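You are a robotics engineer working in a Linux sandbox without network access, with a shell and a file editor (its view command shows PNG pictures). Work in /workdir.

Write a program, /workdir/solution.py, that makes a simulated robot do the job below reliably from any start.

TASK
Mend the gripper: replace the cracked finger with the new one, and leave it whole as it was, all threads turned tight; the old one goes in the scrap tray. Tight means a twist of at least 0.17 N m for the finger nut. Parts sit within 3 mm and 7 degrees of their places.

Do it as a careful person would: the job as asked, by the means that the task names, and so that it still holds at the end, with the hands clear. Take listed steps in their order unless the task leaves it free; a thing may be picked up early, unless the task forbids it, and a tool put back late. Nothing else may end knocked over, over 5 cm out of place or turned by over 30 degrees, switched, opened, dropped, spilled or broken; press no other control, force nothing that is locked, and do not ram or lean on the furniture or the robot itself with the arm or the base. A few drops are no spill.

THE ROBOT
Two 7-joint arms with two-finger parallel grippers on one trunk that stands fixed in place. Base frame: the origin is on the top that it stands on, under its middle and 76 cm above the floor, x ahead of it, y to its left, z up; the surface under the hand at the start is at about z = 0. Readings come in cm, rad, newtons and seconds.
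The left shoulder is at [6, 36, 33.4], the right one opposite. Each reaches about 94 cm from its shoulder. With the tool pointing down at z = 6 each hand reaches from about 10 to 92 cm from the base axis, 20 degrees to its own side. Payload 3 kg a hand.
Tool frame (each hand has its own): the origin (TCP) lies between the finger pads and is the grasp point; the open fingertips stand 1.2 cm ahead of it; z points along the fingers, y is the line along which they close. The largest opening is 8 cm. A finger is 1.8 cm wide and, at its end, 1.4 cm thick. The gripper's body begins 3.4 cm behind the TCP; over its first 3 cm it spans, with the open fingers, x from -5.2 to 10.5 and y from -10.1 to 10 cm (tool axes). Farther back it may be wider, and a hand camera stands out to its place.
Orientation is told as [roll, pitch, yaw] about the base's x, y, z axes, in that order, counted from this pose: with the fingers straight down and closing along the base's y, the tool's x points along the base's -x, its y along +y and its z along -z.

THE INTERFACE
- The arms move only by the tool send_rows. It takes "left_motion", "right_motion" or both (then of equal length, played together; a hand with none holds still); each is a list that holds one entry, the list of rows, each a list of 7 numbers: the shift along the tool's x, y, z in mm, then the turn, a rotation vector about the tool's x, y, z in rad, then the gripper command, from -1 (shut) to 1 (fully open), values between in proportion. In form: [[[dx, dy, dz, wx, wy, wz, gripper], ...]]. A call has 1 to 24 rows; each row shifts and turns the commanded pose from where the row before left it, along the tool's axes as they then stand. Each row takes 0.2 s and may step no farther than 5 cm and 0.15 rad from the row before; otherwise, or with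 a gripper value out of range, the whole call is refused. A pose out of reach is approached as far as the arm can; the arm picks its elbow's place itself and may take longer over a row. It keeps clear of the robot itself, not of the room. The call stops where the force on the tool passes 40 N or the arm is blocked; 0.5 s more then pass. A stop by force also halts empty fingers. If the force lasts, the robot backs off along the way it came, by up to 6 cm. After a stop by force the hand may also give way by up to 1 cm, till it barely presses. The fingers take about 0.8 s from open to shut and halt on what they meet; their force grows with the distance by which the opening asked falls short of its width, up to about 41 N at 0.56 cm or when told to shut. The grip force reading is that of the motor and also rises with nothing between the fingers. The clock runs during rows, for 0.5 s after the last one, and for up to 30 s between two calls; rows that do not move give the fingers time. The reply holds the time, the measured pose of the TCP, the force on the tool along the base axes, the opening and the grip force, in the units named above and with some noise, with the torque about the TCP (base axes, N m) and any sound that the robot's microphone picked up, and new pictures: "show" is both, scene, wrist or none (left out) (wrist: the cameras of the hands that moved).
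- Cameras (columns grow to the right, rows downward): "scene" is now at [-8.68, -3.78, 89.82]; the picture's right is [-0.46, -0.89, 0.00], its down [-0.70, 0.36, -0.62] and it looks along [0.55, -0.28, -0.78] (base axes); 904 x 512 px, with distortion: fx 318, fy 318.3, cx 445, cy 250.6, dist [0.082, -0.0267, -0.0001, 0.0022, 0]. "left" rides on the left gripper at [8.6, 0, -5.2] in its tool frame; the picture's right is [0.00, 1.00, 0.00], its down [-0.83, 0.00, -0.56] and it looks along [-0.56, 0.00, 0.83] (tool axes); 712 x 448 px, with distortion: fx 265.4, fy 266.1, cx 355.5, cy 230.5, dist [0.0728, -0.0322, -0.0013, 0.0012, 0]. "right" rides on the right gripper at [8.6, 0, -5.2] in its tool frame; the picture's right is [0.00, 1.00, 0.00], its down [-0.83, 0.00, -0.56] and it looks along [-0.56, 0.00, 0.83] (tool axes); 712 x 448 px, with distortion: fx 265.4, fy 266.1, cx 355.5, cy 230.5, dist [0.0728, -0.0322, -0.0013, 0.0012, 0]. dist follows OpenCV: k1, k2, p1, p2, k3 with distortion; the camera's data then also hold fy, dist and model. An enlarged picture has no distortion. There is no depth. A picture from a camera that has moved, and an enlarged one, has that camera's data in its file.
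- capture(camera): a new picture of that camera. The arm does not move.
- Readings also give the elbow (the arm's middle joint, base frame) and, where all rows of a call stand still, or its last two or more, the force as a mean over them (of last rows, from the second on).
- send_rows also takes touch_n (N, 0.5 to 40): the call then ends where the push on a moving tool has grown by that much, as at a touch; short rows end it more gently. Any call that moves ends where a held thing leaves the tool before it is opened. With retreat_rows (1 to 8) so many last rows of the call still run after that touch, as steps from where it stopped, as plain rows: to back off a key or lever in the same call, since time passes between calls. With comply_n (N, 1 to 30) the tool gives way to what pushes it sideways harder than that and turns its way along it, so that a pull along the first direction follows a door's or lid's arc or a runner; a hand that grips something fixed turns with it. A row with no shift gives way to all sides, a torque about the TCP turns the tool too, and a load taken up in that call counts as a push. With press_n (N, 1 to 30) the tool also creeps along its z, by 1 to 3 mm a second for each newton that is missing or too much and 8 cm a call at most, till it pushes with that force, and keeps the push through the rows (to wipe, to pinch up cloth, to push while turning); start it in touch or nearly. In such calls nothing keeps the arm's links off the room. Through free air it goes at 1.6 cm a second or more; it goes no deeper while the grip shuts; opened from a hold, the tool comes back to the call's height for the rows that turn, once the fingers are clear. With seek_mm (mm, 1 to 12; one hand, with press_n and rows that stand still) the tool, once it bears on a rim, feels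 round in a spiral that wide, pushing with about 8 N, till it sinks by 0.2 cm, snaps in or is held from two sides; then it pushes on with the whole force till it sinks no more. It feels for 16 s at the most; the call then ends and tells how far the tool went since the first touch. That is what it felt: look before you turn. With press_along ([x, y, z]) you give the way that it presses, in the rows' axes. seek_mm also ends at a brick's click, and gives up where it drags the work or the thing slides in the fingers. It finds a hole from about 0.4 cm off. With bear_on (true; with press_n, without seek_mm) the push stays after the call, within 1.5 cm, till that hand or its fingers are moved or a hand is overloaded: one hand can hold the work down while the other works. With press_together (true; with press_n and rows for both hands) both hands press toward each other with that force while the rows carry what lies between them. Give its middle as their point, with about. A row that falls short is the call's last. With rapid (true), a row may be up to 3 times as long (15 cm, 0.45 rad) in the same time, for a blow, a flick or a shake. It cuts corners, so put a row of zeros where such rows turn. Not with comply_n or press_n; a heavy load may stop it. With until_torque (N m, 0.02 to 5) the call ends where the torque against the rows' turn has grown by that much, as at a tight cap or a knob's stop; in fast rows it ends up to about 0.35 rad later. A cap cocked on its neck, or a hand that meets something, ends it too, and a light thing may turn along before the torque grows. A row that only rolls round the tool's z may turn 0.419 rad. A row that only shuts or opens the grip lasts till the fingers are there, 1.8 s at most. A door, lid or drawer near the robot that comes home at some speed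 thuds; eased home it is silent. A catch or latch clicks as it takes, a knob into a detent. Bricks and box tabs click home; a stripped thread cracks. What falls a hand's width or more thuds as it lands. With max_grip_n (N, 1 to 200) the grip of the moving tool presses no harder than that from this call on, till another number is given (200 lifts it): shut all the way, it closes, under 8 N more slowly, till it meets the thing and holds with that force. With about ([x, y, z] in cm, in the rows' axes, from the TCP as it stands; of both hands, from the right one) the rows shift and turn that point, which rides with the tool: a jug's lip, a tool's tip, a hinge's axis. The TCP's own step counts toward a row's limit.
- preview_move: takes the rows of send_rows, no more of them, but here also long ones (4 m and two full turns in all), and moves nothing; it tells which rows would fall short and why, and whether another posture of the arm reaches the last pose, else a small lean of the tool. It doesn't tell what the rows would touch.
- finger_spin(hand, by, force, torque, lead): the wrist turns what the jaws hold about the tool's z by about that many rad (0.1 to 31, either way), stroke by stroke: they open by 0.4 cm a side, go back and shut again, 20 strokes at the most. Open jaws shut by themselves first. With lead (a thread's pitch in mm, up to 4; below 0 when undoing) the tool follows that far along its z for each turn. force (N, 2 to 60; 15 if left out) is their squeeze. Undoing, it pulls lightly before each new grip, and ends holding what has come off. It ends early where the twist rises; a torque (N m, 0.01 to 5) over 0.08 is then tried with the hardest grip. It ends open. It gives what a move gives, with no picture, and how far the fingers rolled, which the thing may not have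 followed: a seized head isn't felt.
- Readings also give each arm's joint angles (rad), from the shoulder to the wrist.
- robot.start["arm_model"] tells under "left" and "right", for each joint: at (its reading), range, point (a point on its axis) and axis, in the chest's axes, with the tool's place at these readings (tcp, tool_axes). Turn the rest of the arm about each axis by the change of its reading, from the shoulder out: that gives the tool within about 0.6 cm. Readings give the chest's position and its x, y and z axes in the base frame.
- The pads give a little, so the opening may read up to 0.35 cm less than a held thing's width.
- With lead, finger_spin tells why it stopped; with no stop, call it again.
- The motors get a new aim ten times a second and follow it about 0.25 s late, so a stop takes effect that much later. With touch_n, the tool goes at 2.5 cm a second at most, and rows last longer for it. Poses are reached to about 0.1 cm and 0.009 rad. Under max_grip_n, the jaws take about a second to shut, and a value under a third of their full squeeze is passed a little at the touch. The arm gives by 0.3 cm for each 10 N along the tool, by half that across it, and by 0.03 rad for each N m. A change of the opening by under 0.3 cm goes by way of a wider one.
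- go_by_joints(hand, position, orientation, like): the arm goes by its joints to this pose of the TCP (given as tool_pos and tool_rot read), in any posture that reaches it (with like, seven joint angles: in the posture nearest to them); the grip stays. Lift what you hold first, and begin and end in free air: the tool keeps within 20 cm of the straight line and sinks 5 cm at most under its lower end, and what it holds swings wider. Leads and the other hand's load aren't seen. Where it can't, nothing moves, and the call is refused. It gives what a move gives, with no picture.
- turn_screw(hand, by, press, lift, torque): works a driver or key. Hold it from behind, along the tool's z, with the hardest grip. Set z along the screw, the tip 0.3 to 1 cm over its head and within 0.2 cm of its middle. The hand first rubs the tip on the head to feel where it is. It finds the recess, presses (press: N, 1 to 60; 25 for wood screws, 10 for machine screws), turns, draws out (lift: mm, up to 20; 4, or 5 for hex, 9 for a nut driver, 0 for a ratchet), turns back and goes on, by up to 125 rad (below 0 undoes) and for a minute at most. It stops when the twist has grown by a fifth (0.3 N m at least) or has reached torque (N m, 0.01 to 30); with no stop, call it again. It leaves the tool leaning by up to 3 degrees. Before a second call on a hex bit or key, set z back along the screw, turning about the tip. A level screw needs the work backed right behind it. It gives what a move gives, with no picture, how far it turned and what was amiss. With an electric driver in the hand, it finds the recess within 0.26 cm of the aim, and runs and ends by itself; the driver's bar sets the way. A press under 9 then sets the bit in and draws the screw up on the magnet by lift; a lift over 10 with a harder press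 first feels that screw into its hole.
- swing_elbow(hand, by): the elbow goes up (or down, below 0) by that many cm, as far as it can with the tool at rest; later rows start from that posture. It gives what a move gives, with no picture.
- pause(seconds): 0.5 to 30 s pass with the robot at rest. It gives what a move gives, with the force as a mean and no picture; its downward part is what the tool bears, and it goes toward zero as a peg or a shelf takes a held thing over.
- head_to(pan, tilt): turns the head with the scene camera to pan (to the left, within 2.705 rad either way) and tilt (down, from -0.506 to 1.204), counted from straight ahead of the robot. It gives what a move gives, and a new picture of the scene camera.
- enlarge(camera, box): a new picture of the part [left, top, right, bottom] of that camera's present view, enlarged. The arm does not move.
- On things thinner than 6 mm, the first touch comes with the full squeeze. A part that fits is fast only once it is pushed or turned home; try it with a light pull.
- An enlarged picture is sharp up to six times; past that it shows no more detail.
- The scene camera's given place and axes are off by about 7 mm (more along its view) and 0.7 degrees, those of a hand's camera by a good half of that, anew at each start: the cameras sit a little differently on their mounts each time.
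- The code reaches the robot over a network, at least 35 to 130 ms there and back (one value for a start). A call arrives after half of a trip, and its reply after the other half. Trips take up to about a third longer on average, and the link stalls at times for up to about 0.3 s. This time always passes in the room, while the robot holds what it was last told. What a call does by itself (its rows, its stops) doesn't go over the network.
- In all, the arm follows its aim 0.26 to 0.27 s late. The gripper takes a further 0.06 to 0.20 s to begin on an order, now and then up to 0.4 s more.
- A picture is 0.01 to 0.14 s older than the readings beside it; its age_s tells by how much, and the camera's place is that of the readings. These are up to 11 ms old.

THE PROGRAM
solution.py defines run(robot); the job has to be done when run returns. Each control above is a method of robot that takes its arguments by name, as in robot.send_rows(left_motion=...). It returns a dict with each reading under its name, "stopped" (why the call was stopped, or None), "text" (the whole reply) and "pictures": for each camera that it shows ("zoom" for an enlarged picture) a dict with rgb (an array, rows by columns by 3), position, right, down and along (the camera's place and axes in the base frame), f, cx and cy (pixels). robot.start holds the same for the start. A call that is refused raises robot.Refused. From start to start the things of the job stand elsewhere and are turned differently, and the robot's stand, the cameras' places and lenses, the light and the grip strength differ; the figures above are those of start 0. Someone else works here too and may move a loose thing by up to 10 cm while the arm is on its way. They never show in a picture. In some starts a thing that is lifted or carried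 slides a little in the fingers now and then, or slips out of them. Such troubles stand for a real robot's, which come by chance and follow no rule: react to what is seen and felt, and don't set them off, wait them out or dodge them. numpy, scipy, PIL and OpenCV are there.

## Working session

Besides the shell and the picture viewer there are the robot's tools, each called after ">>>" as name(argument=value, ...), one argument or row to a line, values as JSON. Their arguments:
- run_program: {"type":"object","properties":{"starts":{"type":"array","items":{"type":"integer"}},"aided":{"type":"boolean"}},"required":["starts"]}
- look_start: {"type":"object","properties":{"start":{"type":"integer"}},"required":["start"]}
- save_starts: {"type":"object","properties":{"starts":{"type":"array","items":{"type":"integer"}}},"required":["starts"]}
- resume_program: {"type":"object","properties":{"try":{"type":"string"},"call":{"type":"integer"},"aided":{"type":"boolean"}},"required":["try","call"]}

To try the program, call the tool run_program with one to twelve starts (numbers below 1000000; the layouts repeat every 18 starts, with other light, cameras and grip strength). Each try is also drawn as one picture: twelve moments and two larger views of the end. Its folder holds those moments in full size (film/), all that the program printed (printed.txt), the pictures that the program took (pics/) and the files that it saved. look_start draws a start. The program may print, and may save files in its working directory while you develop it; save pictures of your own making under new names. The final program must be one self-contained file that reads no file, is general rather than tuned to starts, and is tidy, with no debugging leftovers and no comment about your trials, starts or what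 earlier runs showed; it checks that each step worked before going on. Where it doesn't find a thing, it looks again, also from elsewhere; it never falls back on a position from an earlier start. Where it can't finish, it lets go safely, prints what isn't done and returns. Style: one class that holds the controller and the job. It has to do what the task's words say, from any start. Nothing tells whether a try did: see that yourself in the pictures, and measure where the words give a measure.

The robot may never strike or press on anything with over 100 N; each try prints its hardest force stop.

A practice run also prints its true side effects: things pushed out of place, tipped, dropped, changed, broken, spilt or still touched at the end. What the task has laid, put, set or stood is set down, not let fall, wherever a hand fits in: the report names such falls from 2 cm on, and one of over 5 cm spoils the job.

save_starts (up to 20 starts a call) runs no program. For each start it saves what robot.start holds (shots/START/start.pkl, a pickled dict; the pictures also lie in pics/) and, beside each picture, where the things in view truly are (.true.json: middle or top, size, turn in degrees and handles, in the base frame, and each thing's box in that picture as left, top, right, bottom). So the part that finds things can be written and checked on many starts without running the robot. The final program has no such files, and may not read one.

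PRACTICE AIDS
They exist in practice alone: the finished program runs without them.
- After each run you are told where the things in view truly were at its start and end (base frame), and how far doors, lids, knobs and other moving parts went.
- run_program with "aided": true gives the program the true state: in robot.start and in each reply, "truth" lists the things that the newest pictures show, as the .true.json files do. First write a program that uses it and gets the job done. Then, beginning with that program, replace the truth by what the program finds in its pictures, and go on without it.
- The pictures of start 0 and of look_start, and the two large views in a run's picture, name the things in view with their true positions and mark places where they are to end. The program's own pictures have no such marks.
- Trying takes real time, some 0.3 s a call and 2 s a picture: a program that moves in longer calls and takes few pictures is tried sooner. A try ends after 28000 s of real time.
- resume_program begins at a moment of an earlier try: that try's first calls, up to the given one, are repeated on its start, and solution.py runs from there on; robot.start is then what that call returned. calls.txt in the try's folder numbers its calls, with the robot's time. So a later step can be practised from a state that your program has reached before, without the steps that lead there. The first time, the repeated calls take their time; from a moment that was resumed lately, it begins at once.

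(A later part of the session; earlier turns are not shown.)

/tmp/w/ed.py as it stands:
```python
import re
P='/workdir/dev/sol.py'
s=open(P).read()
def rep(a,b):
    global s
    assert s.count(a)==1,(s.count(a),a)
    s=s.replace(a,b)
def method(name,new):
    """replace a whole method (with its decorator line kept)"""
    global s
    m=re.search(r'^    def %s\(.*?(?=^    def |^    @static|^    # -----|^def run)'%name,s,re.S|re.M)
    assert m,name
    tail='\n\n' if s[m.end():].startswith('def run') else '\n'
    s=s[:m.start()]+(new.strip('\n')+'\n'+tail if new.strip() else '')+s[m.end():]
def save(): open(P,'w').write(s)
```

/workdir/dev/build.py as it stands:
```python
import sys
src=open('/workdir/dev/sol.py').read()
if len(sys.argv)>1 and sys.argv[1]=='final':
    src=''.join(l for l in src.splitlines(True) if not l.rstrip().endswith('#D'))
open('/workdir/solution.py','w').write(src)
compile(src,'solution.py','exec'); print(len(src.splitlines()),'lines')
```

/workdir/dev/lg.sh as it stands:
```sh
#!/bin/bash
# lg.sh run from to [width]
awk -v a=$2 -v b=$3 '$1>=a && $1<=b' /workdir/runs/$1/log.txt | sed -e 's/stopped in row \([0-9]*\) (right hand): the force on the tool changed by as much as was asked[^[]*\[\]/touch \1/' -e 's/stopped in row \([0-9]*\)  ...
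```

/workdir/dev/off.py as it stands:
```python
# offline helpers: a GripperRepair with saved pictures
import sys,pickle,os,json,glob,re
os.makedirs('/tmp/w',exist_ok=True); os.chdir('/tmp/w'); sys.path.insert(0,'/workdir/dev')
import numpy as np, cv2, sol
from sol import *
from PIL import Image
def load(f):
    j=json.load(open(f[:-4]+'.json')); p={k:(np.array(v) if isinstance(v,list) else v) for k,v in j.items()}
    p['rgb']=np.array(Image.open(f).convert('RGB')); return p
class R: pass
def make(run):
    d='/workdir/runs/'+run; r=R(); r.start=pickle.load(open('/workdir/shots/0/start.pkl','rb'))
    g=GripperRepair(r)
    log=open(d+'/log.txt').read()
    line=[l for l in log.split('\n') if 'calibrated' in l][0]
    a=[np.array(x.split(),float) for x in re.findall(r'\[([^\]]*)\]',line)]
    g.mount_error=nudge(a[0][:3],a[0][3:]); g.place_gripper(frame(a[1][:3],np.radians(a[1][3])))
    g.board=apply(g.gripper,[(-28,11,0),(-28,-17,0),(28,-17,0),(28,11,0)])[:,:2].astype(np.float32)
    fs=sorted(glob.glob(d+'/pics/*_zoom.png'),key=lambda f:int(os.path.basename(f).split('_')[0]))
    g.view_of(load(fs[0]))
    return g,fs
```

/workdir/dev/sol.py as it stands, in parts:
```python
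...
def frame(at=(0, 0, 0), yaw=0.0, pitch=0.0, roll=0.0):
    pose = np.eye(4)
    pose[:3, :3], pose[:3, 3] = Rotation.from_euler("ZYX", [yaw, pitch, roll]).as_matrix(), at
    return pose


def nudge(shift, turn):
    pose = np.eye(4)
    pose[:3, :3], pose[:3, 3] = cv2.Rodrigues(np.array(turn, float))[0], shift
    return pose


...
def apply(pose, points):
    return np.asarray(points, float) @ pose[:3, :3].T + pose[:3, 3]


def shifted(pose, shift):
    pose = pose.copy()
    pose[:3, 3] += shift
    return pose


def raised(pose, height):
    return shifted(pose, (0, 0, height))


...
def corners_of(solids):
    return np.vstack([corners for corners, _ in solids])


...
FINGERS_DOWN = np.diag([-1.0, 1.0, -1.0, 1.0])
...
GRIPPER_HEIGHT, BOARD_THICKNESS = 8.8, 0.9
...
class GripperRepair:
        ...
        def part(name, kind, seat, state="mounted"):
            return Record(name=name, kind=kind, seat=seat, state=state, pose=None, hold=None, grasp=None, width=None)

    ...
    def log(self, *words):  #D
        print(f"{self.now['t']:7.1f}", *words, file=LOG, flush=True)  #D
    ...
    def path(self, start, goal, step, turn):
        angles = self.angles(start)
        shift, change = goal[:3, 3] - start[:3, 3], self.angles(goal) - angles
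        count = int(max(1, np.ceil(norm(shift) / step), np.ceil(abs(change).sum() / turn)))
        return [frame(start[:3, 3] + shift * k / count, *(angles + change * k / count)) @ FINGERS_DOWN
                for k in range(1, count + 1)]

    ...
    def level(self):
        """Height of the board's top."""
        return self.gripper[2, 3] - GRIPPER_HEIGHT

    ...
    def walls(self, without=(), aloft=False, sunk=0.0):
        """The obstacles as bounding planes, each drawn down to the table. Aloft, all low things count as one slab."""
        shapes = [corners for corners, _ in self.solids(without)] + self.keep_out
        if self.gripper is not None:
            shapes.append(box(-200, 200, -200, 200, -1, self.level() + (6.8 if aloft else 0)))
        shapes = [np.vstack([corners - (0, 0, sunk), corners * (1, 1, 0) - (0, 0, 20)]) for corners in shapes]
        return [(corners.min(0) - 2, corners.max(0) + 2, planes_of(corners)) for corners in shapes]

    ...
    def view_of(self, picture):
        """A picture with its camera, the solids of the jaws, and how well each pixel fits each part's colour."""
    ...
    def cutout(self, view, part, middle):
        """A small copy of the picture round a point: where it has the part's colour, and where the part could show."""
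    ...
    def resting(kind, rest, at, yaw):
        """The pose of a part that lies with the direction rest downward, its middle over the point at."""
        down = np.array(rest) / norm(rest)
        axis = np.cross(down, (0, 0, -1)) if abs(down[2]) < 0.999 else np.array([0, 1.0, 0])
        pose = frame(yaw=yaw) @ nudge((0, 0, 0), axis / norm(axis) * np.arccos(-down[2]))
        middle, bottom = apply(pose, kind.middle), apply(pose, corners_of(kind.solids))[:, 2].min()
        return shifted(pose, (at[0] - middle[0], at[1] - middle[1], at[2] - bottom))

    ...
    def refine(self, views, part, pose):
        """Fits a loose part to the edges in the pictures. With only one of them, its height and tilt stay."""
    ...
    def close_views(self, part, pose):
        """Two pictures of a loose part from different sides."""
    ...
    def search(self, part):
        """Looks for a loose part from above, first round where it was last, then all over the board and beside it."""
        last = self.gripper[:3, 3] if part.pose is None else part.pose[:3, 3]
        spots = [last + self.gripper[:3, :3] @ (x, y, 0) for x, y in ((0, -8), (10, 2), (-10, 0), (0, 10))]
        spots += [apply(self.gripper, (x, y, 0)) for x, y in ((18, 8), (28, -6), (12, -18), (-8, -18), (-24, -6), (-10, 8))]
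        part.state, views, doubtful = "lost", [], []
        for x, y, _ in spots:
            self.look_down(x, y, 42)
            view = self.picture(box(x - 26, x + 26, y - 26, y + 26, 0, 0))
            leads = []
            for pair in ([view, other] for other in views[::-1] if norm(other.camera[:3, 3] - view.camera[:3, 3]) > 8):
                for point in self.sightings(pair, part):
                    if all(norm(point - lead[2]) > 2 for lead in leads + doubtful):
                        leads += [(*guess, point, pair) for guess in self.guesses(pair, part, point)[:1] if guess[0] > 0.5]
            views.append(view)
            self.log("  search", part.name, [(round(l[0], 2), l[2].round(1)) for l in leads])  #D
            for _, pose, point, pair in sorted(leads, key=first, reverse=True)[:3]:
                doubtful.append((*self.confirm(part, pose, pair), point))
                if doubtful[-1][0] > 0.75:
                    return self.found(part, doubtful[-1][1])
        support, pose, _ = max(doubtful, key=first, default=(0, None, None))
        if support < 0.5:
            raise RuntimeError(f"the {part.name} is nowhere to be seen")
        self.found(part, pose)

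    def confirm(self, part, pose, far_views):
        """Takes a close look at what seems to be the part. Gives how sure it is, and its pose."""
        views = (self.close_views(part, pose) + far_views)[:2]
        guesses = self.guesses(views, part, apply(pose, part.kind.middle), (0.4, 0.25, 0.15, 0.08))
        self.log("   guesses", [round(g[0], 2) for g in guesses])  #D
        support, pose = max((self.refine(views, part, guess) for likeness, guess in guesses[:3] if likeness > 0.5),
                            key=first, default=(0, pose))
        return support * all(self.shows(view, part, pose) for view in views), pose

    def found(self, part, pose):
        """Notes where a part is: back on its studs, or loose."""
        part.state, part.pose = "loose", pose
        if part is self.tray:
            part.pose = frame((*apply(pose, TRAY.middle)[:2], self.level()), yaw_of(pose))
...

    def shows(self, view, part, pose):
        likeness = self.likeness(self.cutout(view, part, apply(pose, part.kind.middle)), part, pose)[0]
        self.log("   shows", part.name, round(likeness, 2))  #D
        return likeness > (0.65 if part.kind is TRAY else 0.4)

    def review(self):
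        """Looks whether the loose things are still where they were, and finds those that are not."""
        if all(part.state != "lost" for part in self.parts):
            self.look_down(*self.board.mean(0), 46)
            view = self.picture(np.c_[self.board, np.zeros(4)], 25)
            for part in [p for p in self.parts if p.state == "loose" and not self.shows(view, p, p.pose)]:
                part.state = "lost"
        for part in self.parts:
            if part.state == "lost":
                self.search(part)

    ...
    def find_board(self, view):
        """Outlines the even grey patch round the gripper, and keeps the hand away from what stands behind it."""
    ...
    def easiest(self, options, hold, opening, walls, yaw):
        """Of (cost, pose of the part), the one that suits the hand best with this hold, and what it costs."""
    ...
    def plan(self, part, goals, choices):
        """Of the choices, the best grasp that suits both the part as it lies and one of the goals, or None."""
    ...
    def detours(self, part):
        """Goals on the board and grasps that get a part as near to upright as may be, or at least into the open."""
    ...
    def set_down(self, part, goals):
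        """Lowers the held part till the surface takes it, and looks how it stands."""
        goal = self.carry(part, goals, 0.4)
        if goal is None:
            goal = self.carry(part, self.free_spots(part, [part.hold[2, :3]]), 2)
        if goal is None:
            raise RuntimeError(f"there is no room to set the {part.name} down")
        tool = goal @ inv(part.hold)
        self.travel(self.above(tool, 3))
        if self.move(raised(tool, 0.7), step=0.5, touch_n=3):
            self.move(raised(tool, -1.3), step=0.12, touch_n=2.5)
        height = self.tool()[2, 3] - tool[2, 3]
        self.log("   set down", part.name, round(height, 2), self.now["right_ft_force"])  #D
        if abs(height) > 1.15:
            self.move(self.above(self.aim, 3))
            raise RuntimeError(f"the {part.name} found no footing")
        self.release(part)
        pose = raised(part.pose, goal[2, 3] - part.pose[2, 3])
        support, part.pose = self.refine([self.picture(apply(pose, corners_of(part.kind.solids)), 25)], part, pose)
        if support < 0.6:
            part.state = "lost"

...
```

```bash
cd /workdir && cat /tmp/w/t.py; ls dev; dev/lg.sh 017_start0 0 2000 150 | grep -E "STEP|refine|hold|TROUBLE" | head -80
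```

```text
import sys,time; sys.path.insert(0,'/workdir/dev')
from off import *
GripperRepair.log=lambda self,*a: print('    ',*a)
for run in ['017_start0','017_start4','017_start1']:
    g,fs=make(run); print(run); g.board_warmth=-0.07
    V=lambda i: g.view_of(load(fs[i]))
    pair=[V(8),V(9)]
    for part in (g.tray,g.new):
        gs=max((g.guesses(pair,part,p) for p in g.sightings(pair,part)),key=lambda x:x[0][0] if x else 0)
        views=pair if part is g.tray else [V(10),V(11)]
        g.close_views=lambda *a: views
        sp,pose=g.confirm(part,gs[0][1],pair); g.found(part,pose)
    for n in g.nuts+[g.bar]: n.state='lost'
    g.old.state='lost'
    if run.endswith('0'):
        g.now['t']=1
        g.opening=2.8; v=V(31); sp,pose=g.refine([v],g.old,frame((38.3,-40.2,1.3),np.radians(135)))
        g.shows(V(76),g.old,pose)
        g.old.state='loose'; g.old.pose=pose; g.shows(V(76),g.tray,g.tray.pose)
        g.old.state='lost'; g.opening=8; g.now['t']=2
        vs=[V(i) for i in (27,28,29)]
        g.close_views=lambda *a: vs[:2]
        sp,pose=g.confirm(g.old,g.gripper@g.old.seat,[]); g.found(g.old,pose); print(sp)
    if run.endswith('1'):
        g.now['t']=3; g.opening=2.8
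        vs=[V(i) for i in range(len(fs)-6,len(fs))]
        for a,b in ((0,1),(0,2),(1,3),(0,4)):
            pair=[vs[a],vs[b]]; print([v.camera[:3,3].round() for v in pair],[(p.round(1),[round(x[0],2) for x in g.guesses(pair,g.old,p)]) for p in g.sightings(pair,g.old)])
base.py
build.py
e1.py
e10.py
e11.py
e12.py
e13.py
e2.py
e3.py
e4.py
e5.py
e6.py
e7.py
e8.py
e9.py
geo.py
geo2.py
lg.sh
mech.py
mj.py
mont.py
off.py
sol.py
sol_v1.py
t1.py
t2.py
vis.py
 0.0 STEP move the left arm aside
 6.1 STEP find the gripper, the tray and the new finger
 61.2 refine new finger [ 63.44 -36.42 1.49 -168.08 17.03 179.95] moved [-0.5 -0.07 -2.27 -0.09 0.48 0.03] support 0.41
 61.2 refine new finger [ 63.64 -36.37 0.81 -167.97 -0.15 0.18] moved [-0.56 -0.14 -0.05 -0. 0. 0.03] support 0.99
 61.2 refine new finger [ 63.64 -36.37 0.81 -167.97 -0.15 0.18] moved [-0.1 -0.07 -0.05 -0. 0. 0.03] support 0.99
 61.2 refine new finger [ 64.35 -38.55 4.29 -168.38 -2.61 109.15] moved [ 0.01 -0.37 0.05 0.01 0.05 -0.02] support 0.24
 61.2 STEP take off the finger nut
 172.5 hold finger nut [-0. 0.06 0.08 -0.01 0.7 0. ] support 0.69 w 2.29
 172.5 hold finger nut [-0.12 0.07 0.15 -0.02 2.12 0.04] support 0.66 w 2.29
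 183.4 refine finger nut [ 73.75 -18.54 0.84 176.66 -0.17 -0.1 ] moved [-0.06 0.08 0.01 -0. 0. -0.06] support 0.99
 183.4 STEP take off the finger nut
 298.6 hold finger nut [ 0.09 0.07 -0. 0.03 0.57 -0.07] support 0.53 w 2.31
 298.6 hold finger nut [ 0.22 -0. 1.48 -0.01 -29.75 -0.01] support 0.27 w 2.31
 309.5 refine finger nut [ 68.03 -10.04 0.8 179.3 -0.08 -0.05] moved [-0.06 0.09 -0.01 -0. 0. -0.02] support 0.91
 309.5 STEP take off the clamp bar
 339.5 hold clamp bar [ 0.05 0.08 -0.04 0.13 -0.11 0.41] support 0.98 w 6.53
 350.5 refine clamp bar [ 69.51 -25.57 0.86 45.42 0.4 -0.02] moved [ 0.01 -0.01 0.06 -0. 0. 0. ] support 1.0
 350.5 STEP take off the cracked finger
 395.9 STEP put on the new finger
 413.0 refine new finger [ 63.62 -36.37 0.82 -167.87 -0.1 0.12] moved [-0.02 0.01 0.01 0. -0. 0. ] support 0.98
 426.6 hold new finger [ 0.15 0.09 0.04 0.09 -0.5 2.16] support 0.96 w 1.23
 450.2 STEP put on the clamp bar
 465.7 refine clamp bar [ 69.49 -25.58 0.86 45.37 0.46 -0.03] moved [-0.02 -0.01 0.01 -0. 0. -0. ] support 1.0
 479.0 hold clamp bar [ 0.05 0.09 -0.04 0.06 0.46 0.21] support 0.97 w 6.51
 505.6 STEP put on a finger nut
 519.4 refine finger nut [ 73.75 -18.5 0.85 -53.47 0.14 -0.1 ] moved [-0. 0.04 0.01 -0. 0. -0.09] support 0.99
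 531.1 hold finger nut [-0.08 0.07 0. -0.04 0.35 0.05] support 0.88 w 2.32
 553.0 STEP screw it down
 669.6 STEP put on a finger nut
 683.9 refine finger nut [ 68. -10.03 0.81 175.7 -0.1 -0.01] moved [-0.03 0.01 0. -0. 0. -0.06] support 0.93
 695.7 hold finger nut [0.08 0.05 0.04 0.02 0.43 0.03] support 0.61 w 2.29
 695.7 hold finger nut [-0.92 0.14 0.92 -0.14 3.67 -0.42] support 0.45 w 2.29
 717.6 STEP screw it down
 839.4 STEP tighten the nuts
```

```bash
cd /workdir && cat > /tmp/w/e4.py <<'EOF'
exec(open('/tmp/w/ed.py').read())
method('confirm','''
    def confirm(self, part, pose, far_views):
        """Takes a close look at what seems to be the part. Gives how sure it is (0 to 1), and its pose."""
        views, best = (self.close_views(part, pose) + far_views)[:2], (0, pose)
        guesses = self.guesses(views, part, apply(pose, part.kind.middle), (0.4, 0.25, 0.15, 0.08))
        self.log("   guesses", [round(g[0], 2) for g in guesses])  #D
        for guess in [guess for likeness, guess in guesses[:3] if likeness > 0.5]:
            support, pose = self.refine(views, part, guess)
            if apply(pose, corners_of(part.kind.solids))[:, 2].min() > self.level() - BOARD_THICKNESS - 0.6:
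                best = max(best, ((support + min(self.shows(view, part, pose) for view in views)) / 2, pose), key=first)
        self.log("   confirm", part.name, round(best[0], 2))  #D
        return best
''')
method('shows','''
    def shows(self, view, part, pose):
        """How well a picture's colours bear out that the part is at that pose (0 to 1)."""
        likeness = self.likeness(self.cutout(view, part, apply(pose, part.kind.middle)), part, pose)[0]
        self.log("   shows", part.name, round(likeness, 2))  #D
        return likeness
''')
rep('''            for part in [p for p in self.parts if p.state == "loose" and not self.shows(view, p, p.pose)]:
                part.state = "lost"
''','''            for part in [p for p in self.parts if p.state == "loose"]:
                if self.shows(view, part, part.pose) < (0.62 if part is self.tray else 0.4):
                    part.state = "lost"
''')
rep('if doubtful[-1][0] > 0.75:','if doubtful[-1][0] > 0.7:')
rep('''        support, pose, _ = max(doubtful, key=first, default=(0, None, None))
        if support < 0.5:''','''        certainty, pose, _ = max(doubtful, key=first, default=(0, None, None))
        if certainty < 0.55:''')
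rep('''        if support < 0.6:
            part.state = "lost"''','''        if support < 0.55:
            part.state = "lost"''')
save()
EOF
python3 /tmp/w/e4.py && time python3 /tmp/w/t.py 2>&1 | cut -c1-200
```

```text
017_start0
        guesses [np.float64(0.95)]
        refine scrap tray [ 39.51 -41.66   0.45  45.07   1.78  -0.28] mid [ 39.54 -41.62   1.95] tilt 2 moved [ 0.06  0.06 -0.15 -0.03  0.1   0.  ] support 0.94
        shows scrap tray 0.95
        shows scrap tray 0.97
        confirm scrap tray 0.95
        guesses [np.float64(0.81), np.float64(0.7), np.float64(0.67), np.float64(0.65), np.float64(0.6)]
        refine new finger [  63.64  -36.37    0.8  -168.01   -0.17    0.26] mid [ 65.4  -35.99   3.  ] tilt 0 moved [-0.3   0.01 -0.84 -0.01  0.   -0.05] support 0.97
        shows new finger 0.82
        shows new finger 0.91
        refine new finger [  63.62  -36.38    1.58 -168.01    2.1   179.93] mid [ 65.45 -35.99  -0.55] tilt 178 moved [-0.48  0.05 -3.02 -0.2   0.72 -0.13] support 0.78
        refine new finger [  63.9   -36.73    2.34 -174.77   -1.4   153.34] mid [ 65.55 -35.58   0.33] tilt 153 moved [-0.3  -0.27 -0.66 -0.2  -0.08  0.26] support 0.26
        confirm new finger 0.9
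       FOUND new finger loose [ 65.4  -35.99   3.  ] [  63.64  -36.37    0.8  -168.01   -0.17    0.26]
        refine cracked finger [ 38.52 -39.98   1.27 135.34   0.16   0.01] mid [ 39.8  -41.24   3.48] tilt 0 moved [ 0.22  0.23 -0.02 -0.   -0.    0.01] support 0.64
        shows cracked finger 0.83
        shows scrap tray 0.73
        guesses [np.float64(0.9), np.float64(0.78), np.float64(0.67), np.float64(0.65), np.float64(0.58)]
        refine cracked finger [ 57.39 -20.79   9.58  45.38  -0.01  -0.22] mid [ 56.12 -22.07  11.78] tilt 0 moved [ 0.04  0.1   0.18 -0.   -0.    0.01] support 0.71
        shows cracked finger 0.92
        shows cracked finger 0.88
        refine cracked finger [ 57.39 -20.79   9.58  45.36  -0.03  -0.2 ] mid [ 56.12 -22.07  11.78] tilt 0 moved [ 0.14  0.75  0.69 -0.47  0.17 -0.14] support 0.71
        shows cracked finger 0.92
        shows cracked finger 0.88
        refine cracked finger [  57.46  -20.73   10.82   45.82   19.07 -179.56] mid [ 55.76 -22.46   9.33] tilt 161 moved [ 0.37  0.3  -0.98 -0.05 -0.21 -0.11] support 0.32
        shows cracked finger 0.65
        shows cracked finger 0.79
        confirm cracked finger 0.79
       FOUND cracked finger mounted [ 56.12 -22.07  11.78] [ 57.39 -20.79   9.58  45.38  -0.01  -0.22]
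0.7946824395049565
017_start4
        guesses [np.float64(0.94)]
        refine scrap tray [ 39.47 -41.81   0.24  44.78   3.95   0.67] mid [ 39.55 -41.75   1.73] tilt 4 moved [-0.01 -0.09 -0.45 -0.04  0.06  0.08] support 0.97
        shows scrap tray 0.96
        shows scrap tray 0.96
        confirm scrap tray 0.97
        guesses [np.float64(0.88), np.float64(0.68), np.float64(0.67), np.float64(0.65), np.float64(0.63)]
        refine new finger [ 66.26 -14.61   0.79  88.52   0.01  -0.26] mid [ 66.21 -16.4    2.99] tilt 0 moved [-0.01  0.2  -0.47 -0.   -0.   -0.03] support 0.98
        shows new finger 0.89
        shows new finger 0.9
        refine new finger [  64.75  -14.5     0.73  143.29   49.55 -162.9 ] mid [ 66.59 -16.68   0.74] tilt 128 moved [ 0.03  0.12 -0.91 -0.2   0.09  0.09] support 0.13
        refine new finger [  66.99  -17.17    2.9   -32.53   -5.61 -149.33] mid [ 66.24 -15.36   0.84] tilt 149 moved [ 0.06  0.14 -0.6  -0.05 -0.01 -0.1 ] support 0.11
        confirm new finger 0.93
       FOUND new finger loose [ 66.21 -16.4    2.99] [ 66.26 -14.61   0.79  88.52   0.01  -0.26]
017_start1
        guesses [np.float64(0.95)]
        refine scrap tray [ 39.75 -41.63   0.57  45.02   1.25  -0.17] mid [ 39.77 -41.6    2.07] tilt 1 moved [ 0.   -0.11 -0.4  -0.02  0.01  0.  ] support 0.95
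        shows scrap tray 0.96
        shows scrap tray 0.95
        confirm scrap tray 0.95
        guesses [np.float64(0.82), np.float64(0.68), np.float64(0.68), np.float64(0.66), np.float64(0.66)]
        refine new finger [ 77.36 -13.02   0.85  -8.78  -0.04   0.44] mid [ 75.58 -12.76   3.05] tilt 0 moved [ 0.3   0.06 -0.85  0.01 -0.   -0.04] support 0.98
        shows new finger 0.91
        shows new finger 0.85
        refine new finger [  77.36  -13.03    1.67   -8.83    0.89 -179.75] mid [ 75.55 -12.74  -0.5 ] tilt 179 moved [ 0.58  0.15 -2.88 -0.12 -0.76  0.02] support 0.82
        refine new finger [ 75.49 -12.91   1.79 174.68 -15.72 160.96] mid [ 76.72 -12.3   -0.7 ] tilt 155 moved [ 1.02 -0.12 -2.71 -0.36  0.03 -0.07] support 0.33
        confirm new finger 0.92
       FOUND new finger loose [ 75.58 -12.76   3.05] [ 77.36 -13.02   0.85  -8.78  -0.04   0.44]
[array([ 62., -23.,  42.]), array([ 62., -18.,  42.])] [(array([ 56.3, -22.2,  10.7]), [np.float64(0.94), np.float64(0.82), np.float64(0.61), np.float64(0.6), np.float64(0.55)])]
[array([ 62., -23.,  42.]), array([ 45., -40.,  42.])] [(array([ 56.4, -22.2,  10.9]), [np.float64(0.91), np.float64(0.67), np.float64(0.62), np.float64(0.59), np.float64(0.55)])]
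[array([ 62., -18.,  42.]), array([ 64., -37.,  42.])] [(array([ 56.3, -22.1,  10.9]), [np.float64(0.87), np.float64(0.68), np.float64(0.63), np.float64(0.6), np.float64(0.58)])]
[array([ 62., -23.,  42.]), array([ 53., -12.,  42.])] [(array([ 50.6, -49.8,   1.9]), [np.float64(0.22), np.float64(0.22), np.float64(0.22), np.float64(0.21), np.float64(0.2)]), (array([ 55.9, -22.3,
real	0m4.769s
user	0m4.836s
sys	0m0.152s
```

```bash
cd /workdir && cat > /tmp/w/t2.py <<'EOF'
import sys,time; sys.path.insert(0,'/workdir/dev')
from off import *
GripperRepair.log=lambda self,*a: None
g,fs=make('017_start0')
g.find_board(g.view_of(load(fs[0])))
print(apply(inv(g.gripper),np.c_[g.board,np.zeros(4)])[:,:2].round(1).tolist())
g.found(g.tray,frame((39.6,-41.7,0.9),np.radians(45)))
rng=np.random.default_rng(0)
g.aim=frame((55,-25,30))@FINGERS_DOWN
def trial(part,goals,pose):
    part.state,part.pose='loose',pose
    t=time.time(); chain=[]
    for _ in range(5):
        gr=g.plan(part,goals(part),part.kind.grasps)
        if gr is not None: chain.append('direct'); break
        for k,(spots,choices) in enumerate(g.detours(part)):
            gr=g.plan(part,spots,choices)
            if gr is not None:
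                part.state='held'
                goal=g.easiest(spots,inv(gr.pose),gr.opening,g.walls(sunk=0.4),0)[1]
                chain.append(('detour',k,gr.width)); part.state='loose'; 
                # settle on nearest rest
                down=-goal[2,:3]
                best=max(((np.dot(down,turn[:3,:3]@np.array(r)/norm(r)),turn[:3,:3]@np.array(r)) for r in part.kind.rests for turn in part.kind.turns),key=first)[1]
                d=goal[:3,:3]@best/norm(best); ax=np.cross(d,(0,0,-1)); 
                R=nudge((0,0,0),ax/max(norm(ax),1e-9)*np.arccos(np.clip(-d[2],-1,1)))
                mid=apply(goal,part.kind.middle); p=R@goal; p=shifted(p,mid-apply(p,part.kind.middle))
                part.pose=raised(p,g.level()-apply(p,corners_of(part.kind.solids))[:,2].min())
                break
        else: chain.append('FAIL'); break
    else: chain.append('FAIL5')
    return chain,round(time.time()-t,1)
for n in g.nuts+[g.bar,g.old]: n.state='lost'
for part,goals in ((g.new,g.seats),(g.old,g.tray_spots),(g.bar,g.seats),(g.nuts[0],g.seats)):
    for rest in part.kind.rests:
        for k in range(int(sys.argv[1])):
            u,v=[(rng.uniform(14,26),rng.uniform(-14,8)),(rng.uniform(-4,14),rng.uniform(-15,-9)),(rng.uniform(0,12),rng.uniform(8,10))][k%3]
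            yaw=rng.uniform(0,6.28)
            pose=g.resting(part.kind,rest,apply(g.gripper,(u,v,-GRIPPER_HEIGHT)),yaw)
            print(part.name,rest,round(u),round(v),round(np.degrees(yaw)),*trial(part,goals,pose),flush=True)
    part.state='lost'
EOF
time python3 /tmp/w/t2.py 3 2>&1 | cut -c1-200
```

```text
[[-28.0, 10.5], [-28.0, -17.0], [27.5, -17.0], [27.5, 10.5]]
new finger (0, 0, -1) 22 -8 218 ['direct'] 0.3
new finger (0, 0, -1) 13 -10 12 ['direct'] 0.1
new finger (0, 0, -1) 4 9 10 ['FAIL'] 0.3
new finger (-1, 0, -0.094) 15 1 353 ['FAIL'] 0.4
new finger (-1, 0, -0.094) 8 -13 189 ['direct'] 0.1
new finger (-1, 0, -0.094) 4 9 116 ['FAIL'] 0.4
new finger (0, 0.937, 0.35) 21 -7 30 [('detour', 5, None), ('detour', 5, None), ('detour', 5, None), ('detour', 5, None), ('detour', 5, None), 'FAIL5'] 2.5
new finger (0, 0.937, 0.35) 0 -10 54 [('detour', 5, None), 'direct'] 0.6
new finger (0, 0.937, 0.35) 5 8 33 ['FAIL'] 0.4
new finger (0, -0.937, 0.35) 21 -7 38 [('detour', 2, 1.2), 'direct'] 1.0
new finger (0, -0.937, 0.35) 4 -9 223 [('detour', 5, None), ('detour', 5, None), ('detour', 2, 1.2), 'direct'] 2.4
new finger (0, -0.937, 0.35) 6 9 283 ['FAIL'] 0.4
new finger (0.708, 0, 0.706) 19 2 334 [('detour', 3, 2.38), ('detour', 3, 2.38), ('detour', 3, 2.38), ('detour', 3, 2.38), ('detour', 3, 2.38), 'FAIL5'] 4.1
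new finger (0.708, 0, 0.706) 12 -9 350 [('detour', 3, 2.38), ('detour', 3, 2.38), ('detour', 3, 2.38), ('detour', 3, 2.38), ('detour', 3, 2.38), 'FAIL5'] 4.0
new finger (0.708, 0, 0.706) 10 10 96 ['FAIL'] 0.4
cracked finger (0, 0, -1) 20 -4 10 ['direct'] 0.3
cracked finger (0, 0, -1) 10 -12 303 ['direct'] 0.3
cracked finger (0, 0, -1) 7 9 87 ['FAIL'] 0.3
cracked finger (-1, 0, -0.094) 25 -9 291 ['direct'] 0.1
cracked finger (-1, 0, -0.094) 3 -10 133 ['direct'] 0.1
cracked finger (-1, 0, -0.094) 5 10 15 ['FAIL'] 0.4
cracked finger (0, 0.937, 0.35) 24 -5 235 [('detour', 5, None), ('detour', 5, None), ('detour', 5, None), ('detour', 5, None), ('detour', 5, None), 'FAIL5'] 3.6
cracked finger (0, 0.937, 0.35) 13 -14 137 [('detour', 5, None), ('detour', 5, None), ('detour', 5, None), ('detour', 5, None), ('detour', 5, None), 'FAIL5'] 2.8
cracked finger (0, 0.937, 0.35) 4 9 311 ['FAIL'] 0.4
cracked finger (0, -0.937, 0.35) 25 -3 317 [('detour', 5, None), ('detour', 5, None), ('detour', 5, None), ('detour', 5, None), ('detour', 5, None), 'FAIL5'] 2.6
cracked finger (0, -0.937, 0.35) 13 -9 89 [('detour', 5, None), ('detour', 5, None), ('detour', 5, None), ('detour', 5, None), ('detour', 5, None), 'FAIL5'] 2.9
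cracked finger (0, -0.937, 0.35) 5 10 202 ['FAIL'] 0.4
cracked finger (0.708, 0, 0.706) 21 -10 206 ['direct'] 0.1
cracked finger (0.708, 0, 0.706) 14 -11 242 ['FAIL'] 0.5
cracked finger (0.708, 0, 0.706) 1 9 268 ['FAIL'] 0.5
clamp bar (0, 0, -1) 16 -5 314 ['direct'] 0.1
clamp bar (0, 0, -1) 10 -10 25 ['direct'] 0.1
clamp bar (0, 0, -1) 8 9 256 ['FAIL'] 0.9
clamp bar (1, 0, 0) 20 -3 291 ['direct'] 0.1
clamp bar (1, 0, 0) -1 -9 293 ['direct'] 0.1
clamp bar (1, 0, 0) 10 9 117 ['FAIL'] 1.1
clamp bar (0, 1, 0) 26 3 255 [('detour', 4, None), ('detour', 4, None), ('detour', 4, None), ('detour', 4, None), ('detour', 4, None), 'FAIL5'] 5.6
clamp bar (0, 1, 0) 2 -10 150 [('detour', 4, None), ('detour', 4, None), ('detour', 4, None), ('detour', 4, None), ('detour', 4, None), 'FAIL5'] 5.4
clamp bar (0, 1, 0) 9 10 50 ['FAIL'] 0.9
finger nut (0, 0, -1) 22 4 350 ['direct'] 0.0
finger nut (0, 0, -1) 12 -12 106 ['direct'] 0.1
finger nut (0, 0, -1) 1 9 154 ['FAIL'] 6.6
finger nut (0.98, 0, -0.19) 19 -1 323 ['direct'] 0.2
finger nut (0.98, 0, -0.19) 9 -12 293 ['direct'] 0.3
finger nut (0.98, 0, -0.19) 9 9 212 ['FAIL'] 3.4
finger nut (1, 0, 0) 16 2 174 [('detour', 4, None), 'direct'] 3.3
finger nut (1, 0, 0) 9 -13 131 [('detour', 3, 2.3), 'direct'] 1.6
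finger nut (1, 0, 0) 0 8 318 ['FAIL'] 3.3
finger nut (0, 0, 1) 23 -2 258 [('detour', 5, None), ('detour', 5, None), ('detour', 5, None), ('detour', 5, None), ('detour', 5, None), 'FAIL5'] 15.2
finger nut (0, 0, 1) -3 -14 357 [('detour', 5, None), ('detour', 5, None), ('detour', 5, None), ('detour', 5, None), ('detour', 5, None), 'FAIL5'] 19.2
finger nut (0, 0, 1) 2 9 258 ['FAIL'] 6.6
real	1m47.436s
user	1m47.543s
sys	0m0.088s
```

```bash
cd /workdir && python3 dev/build.py
```

```text
1401 lines
```

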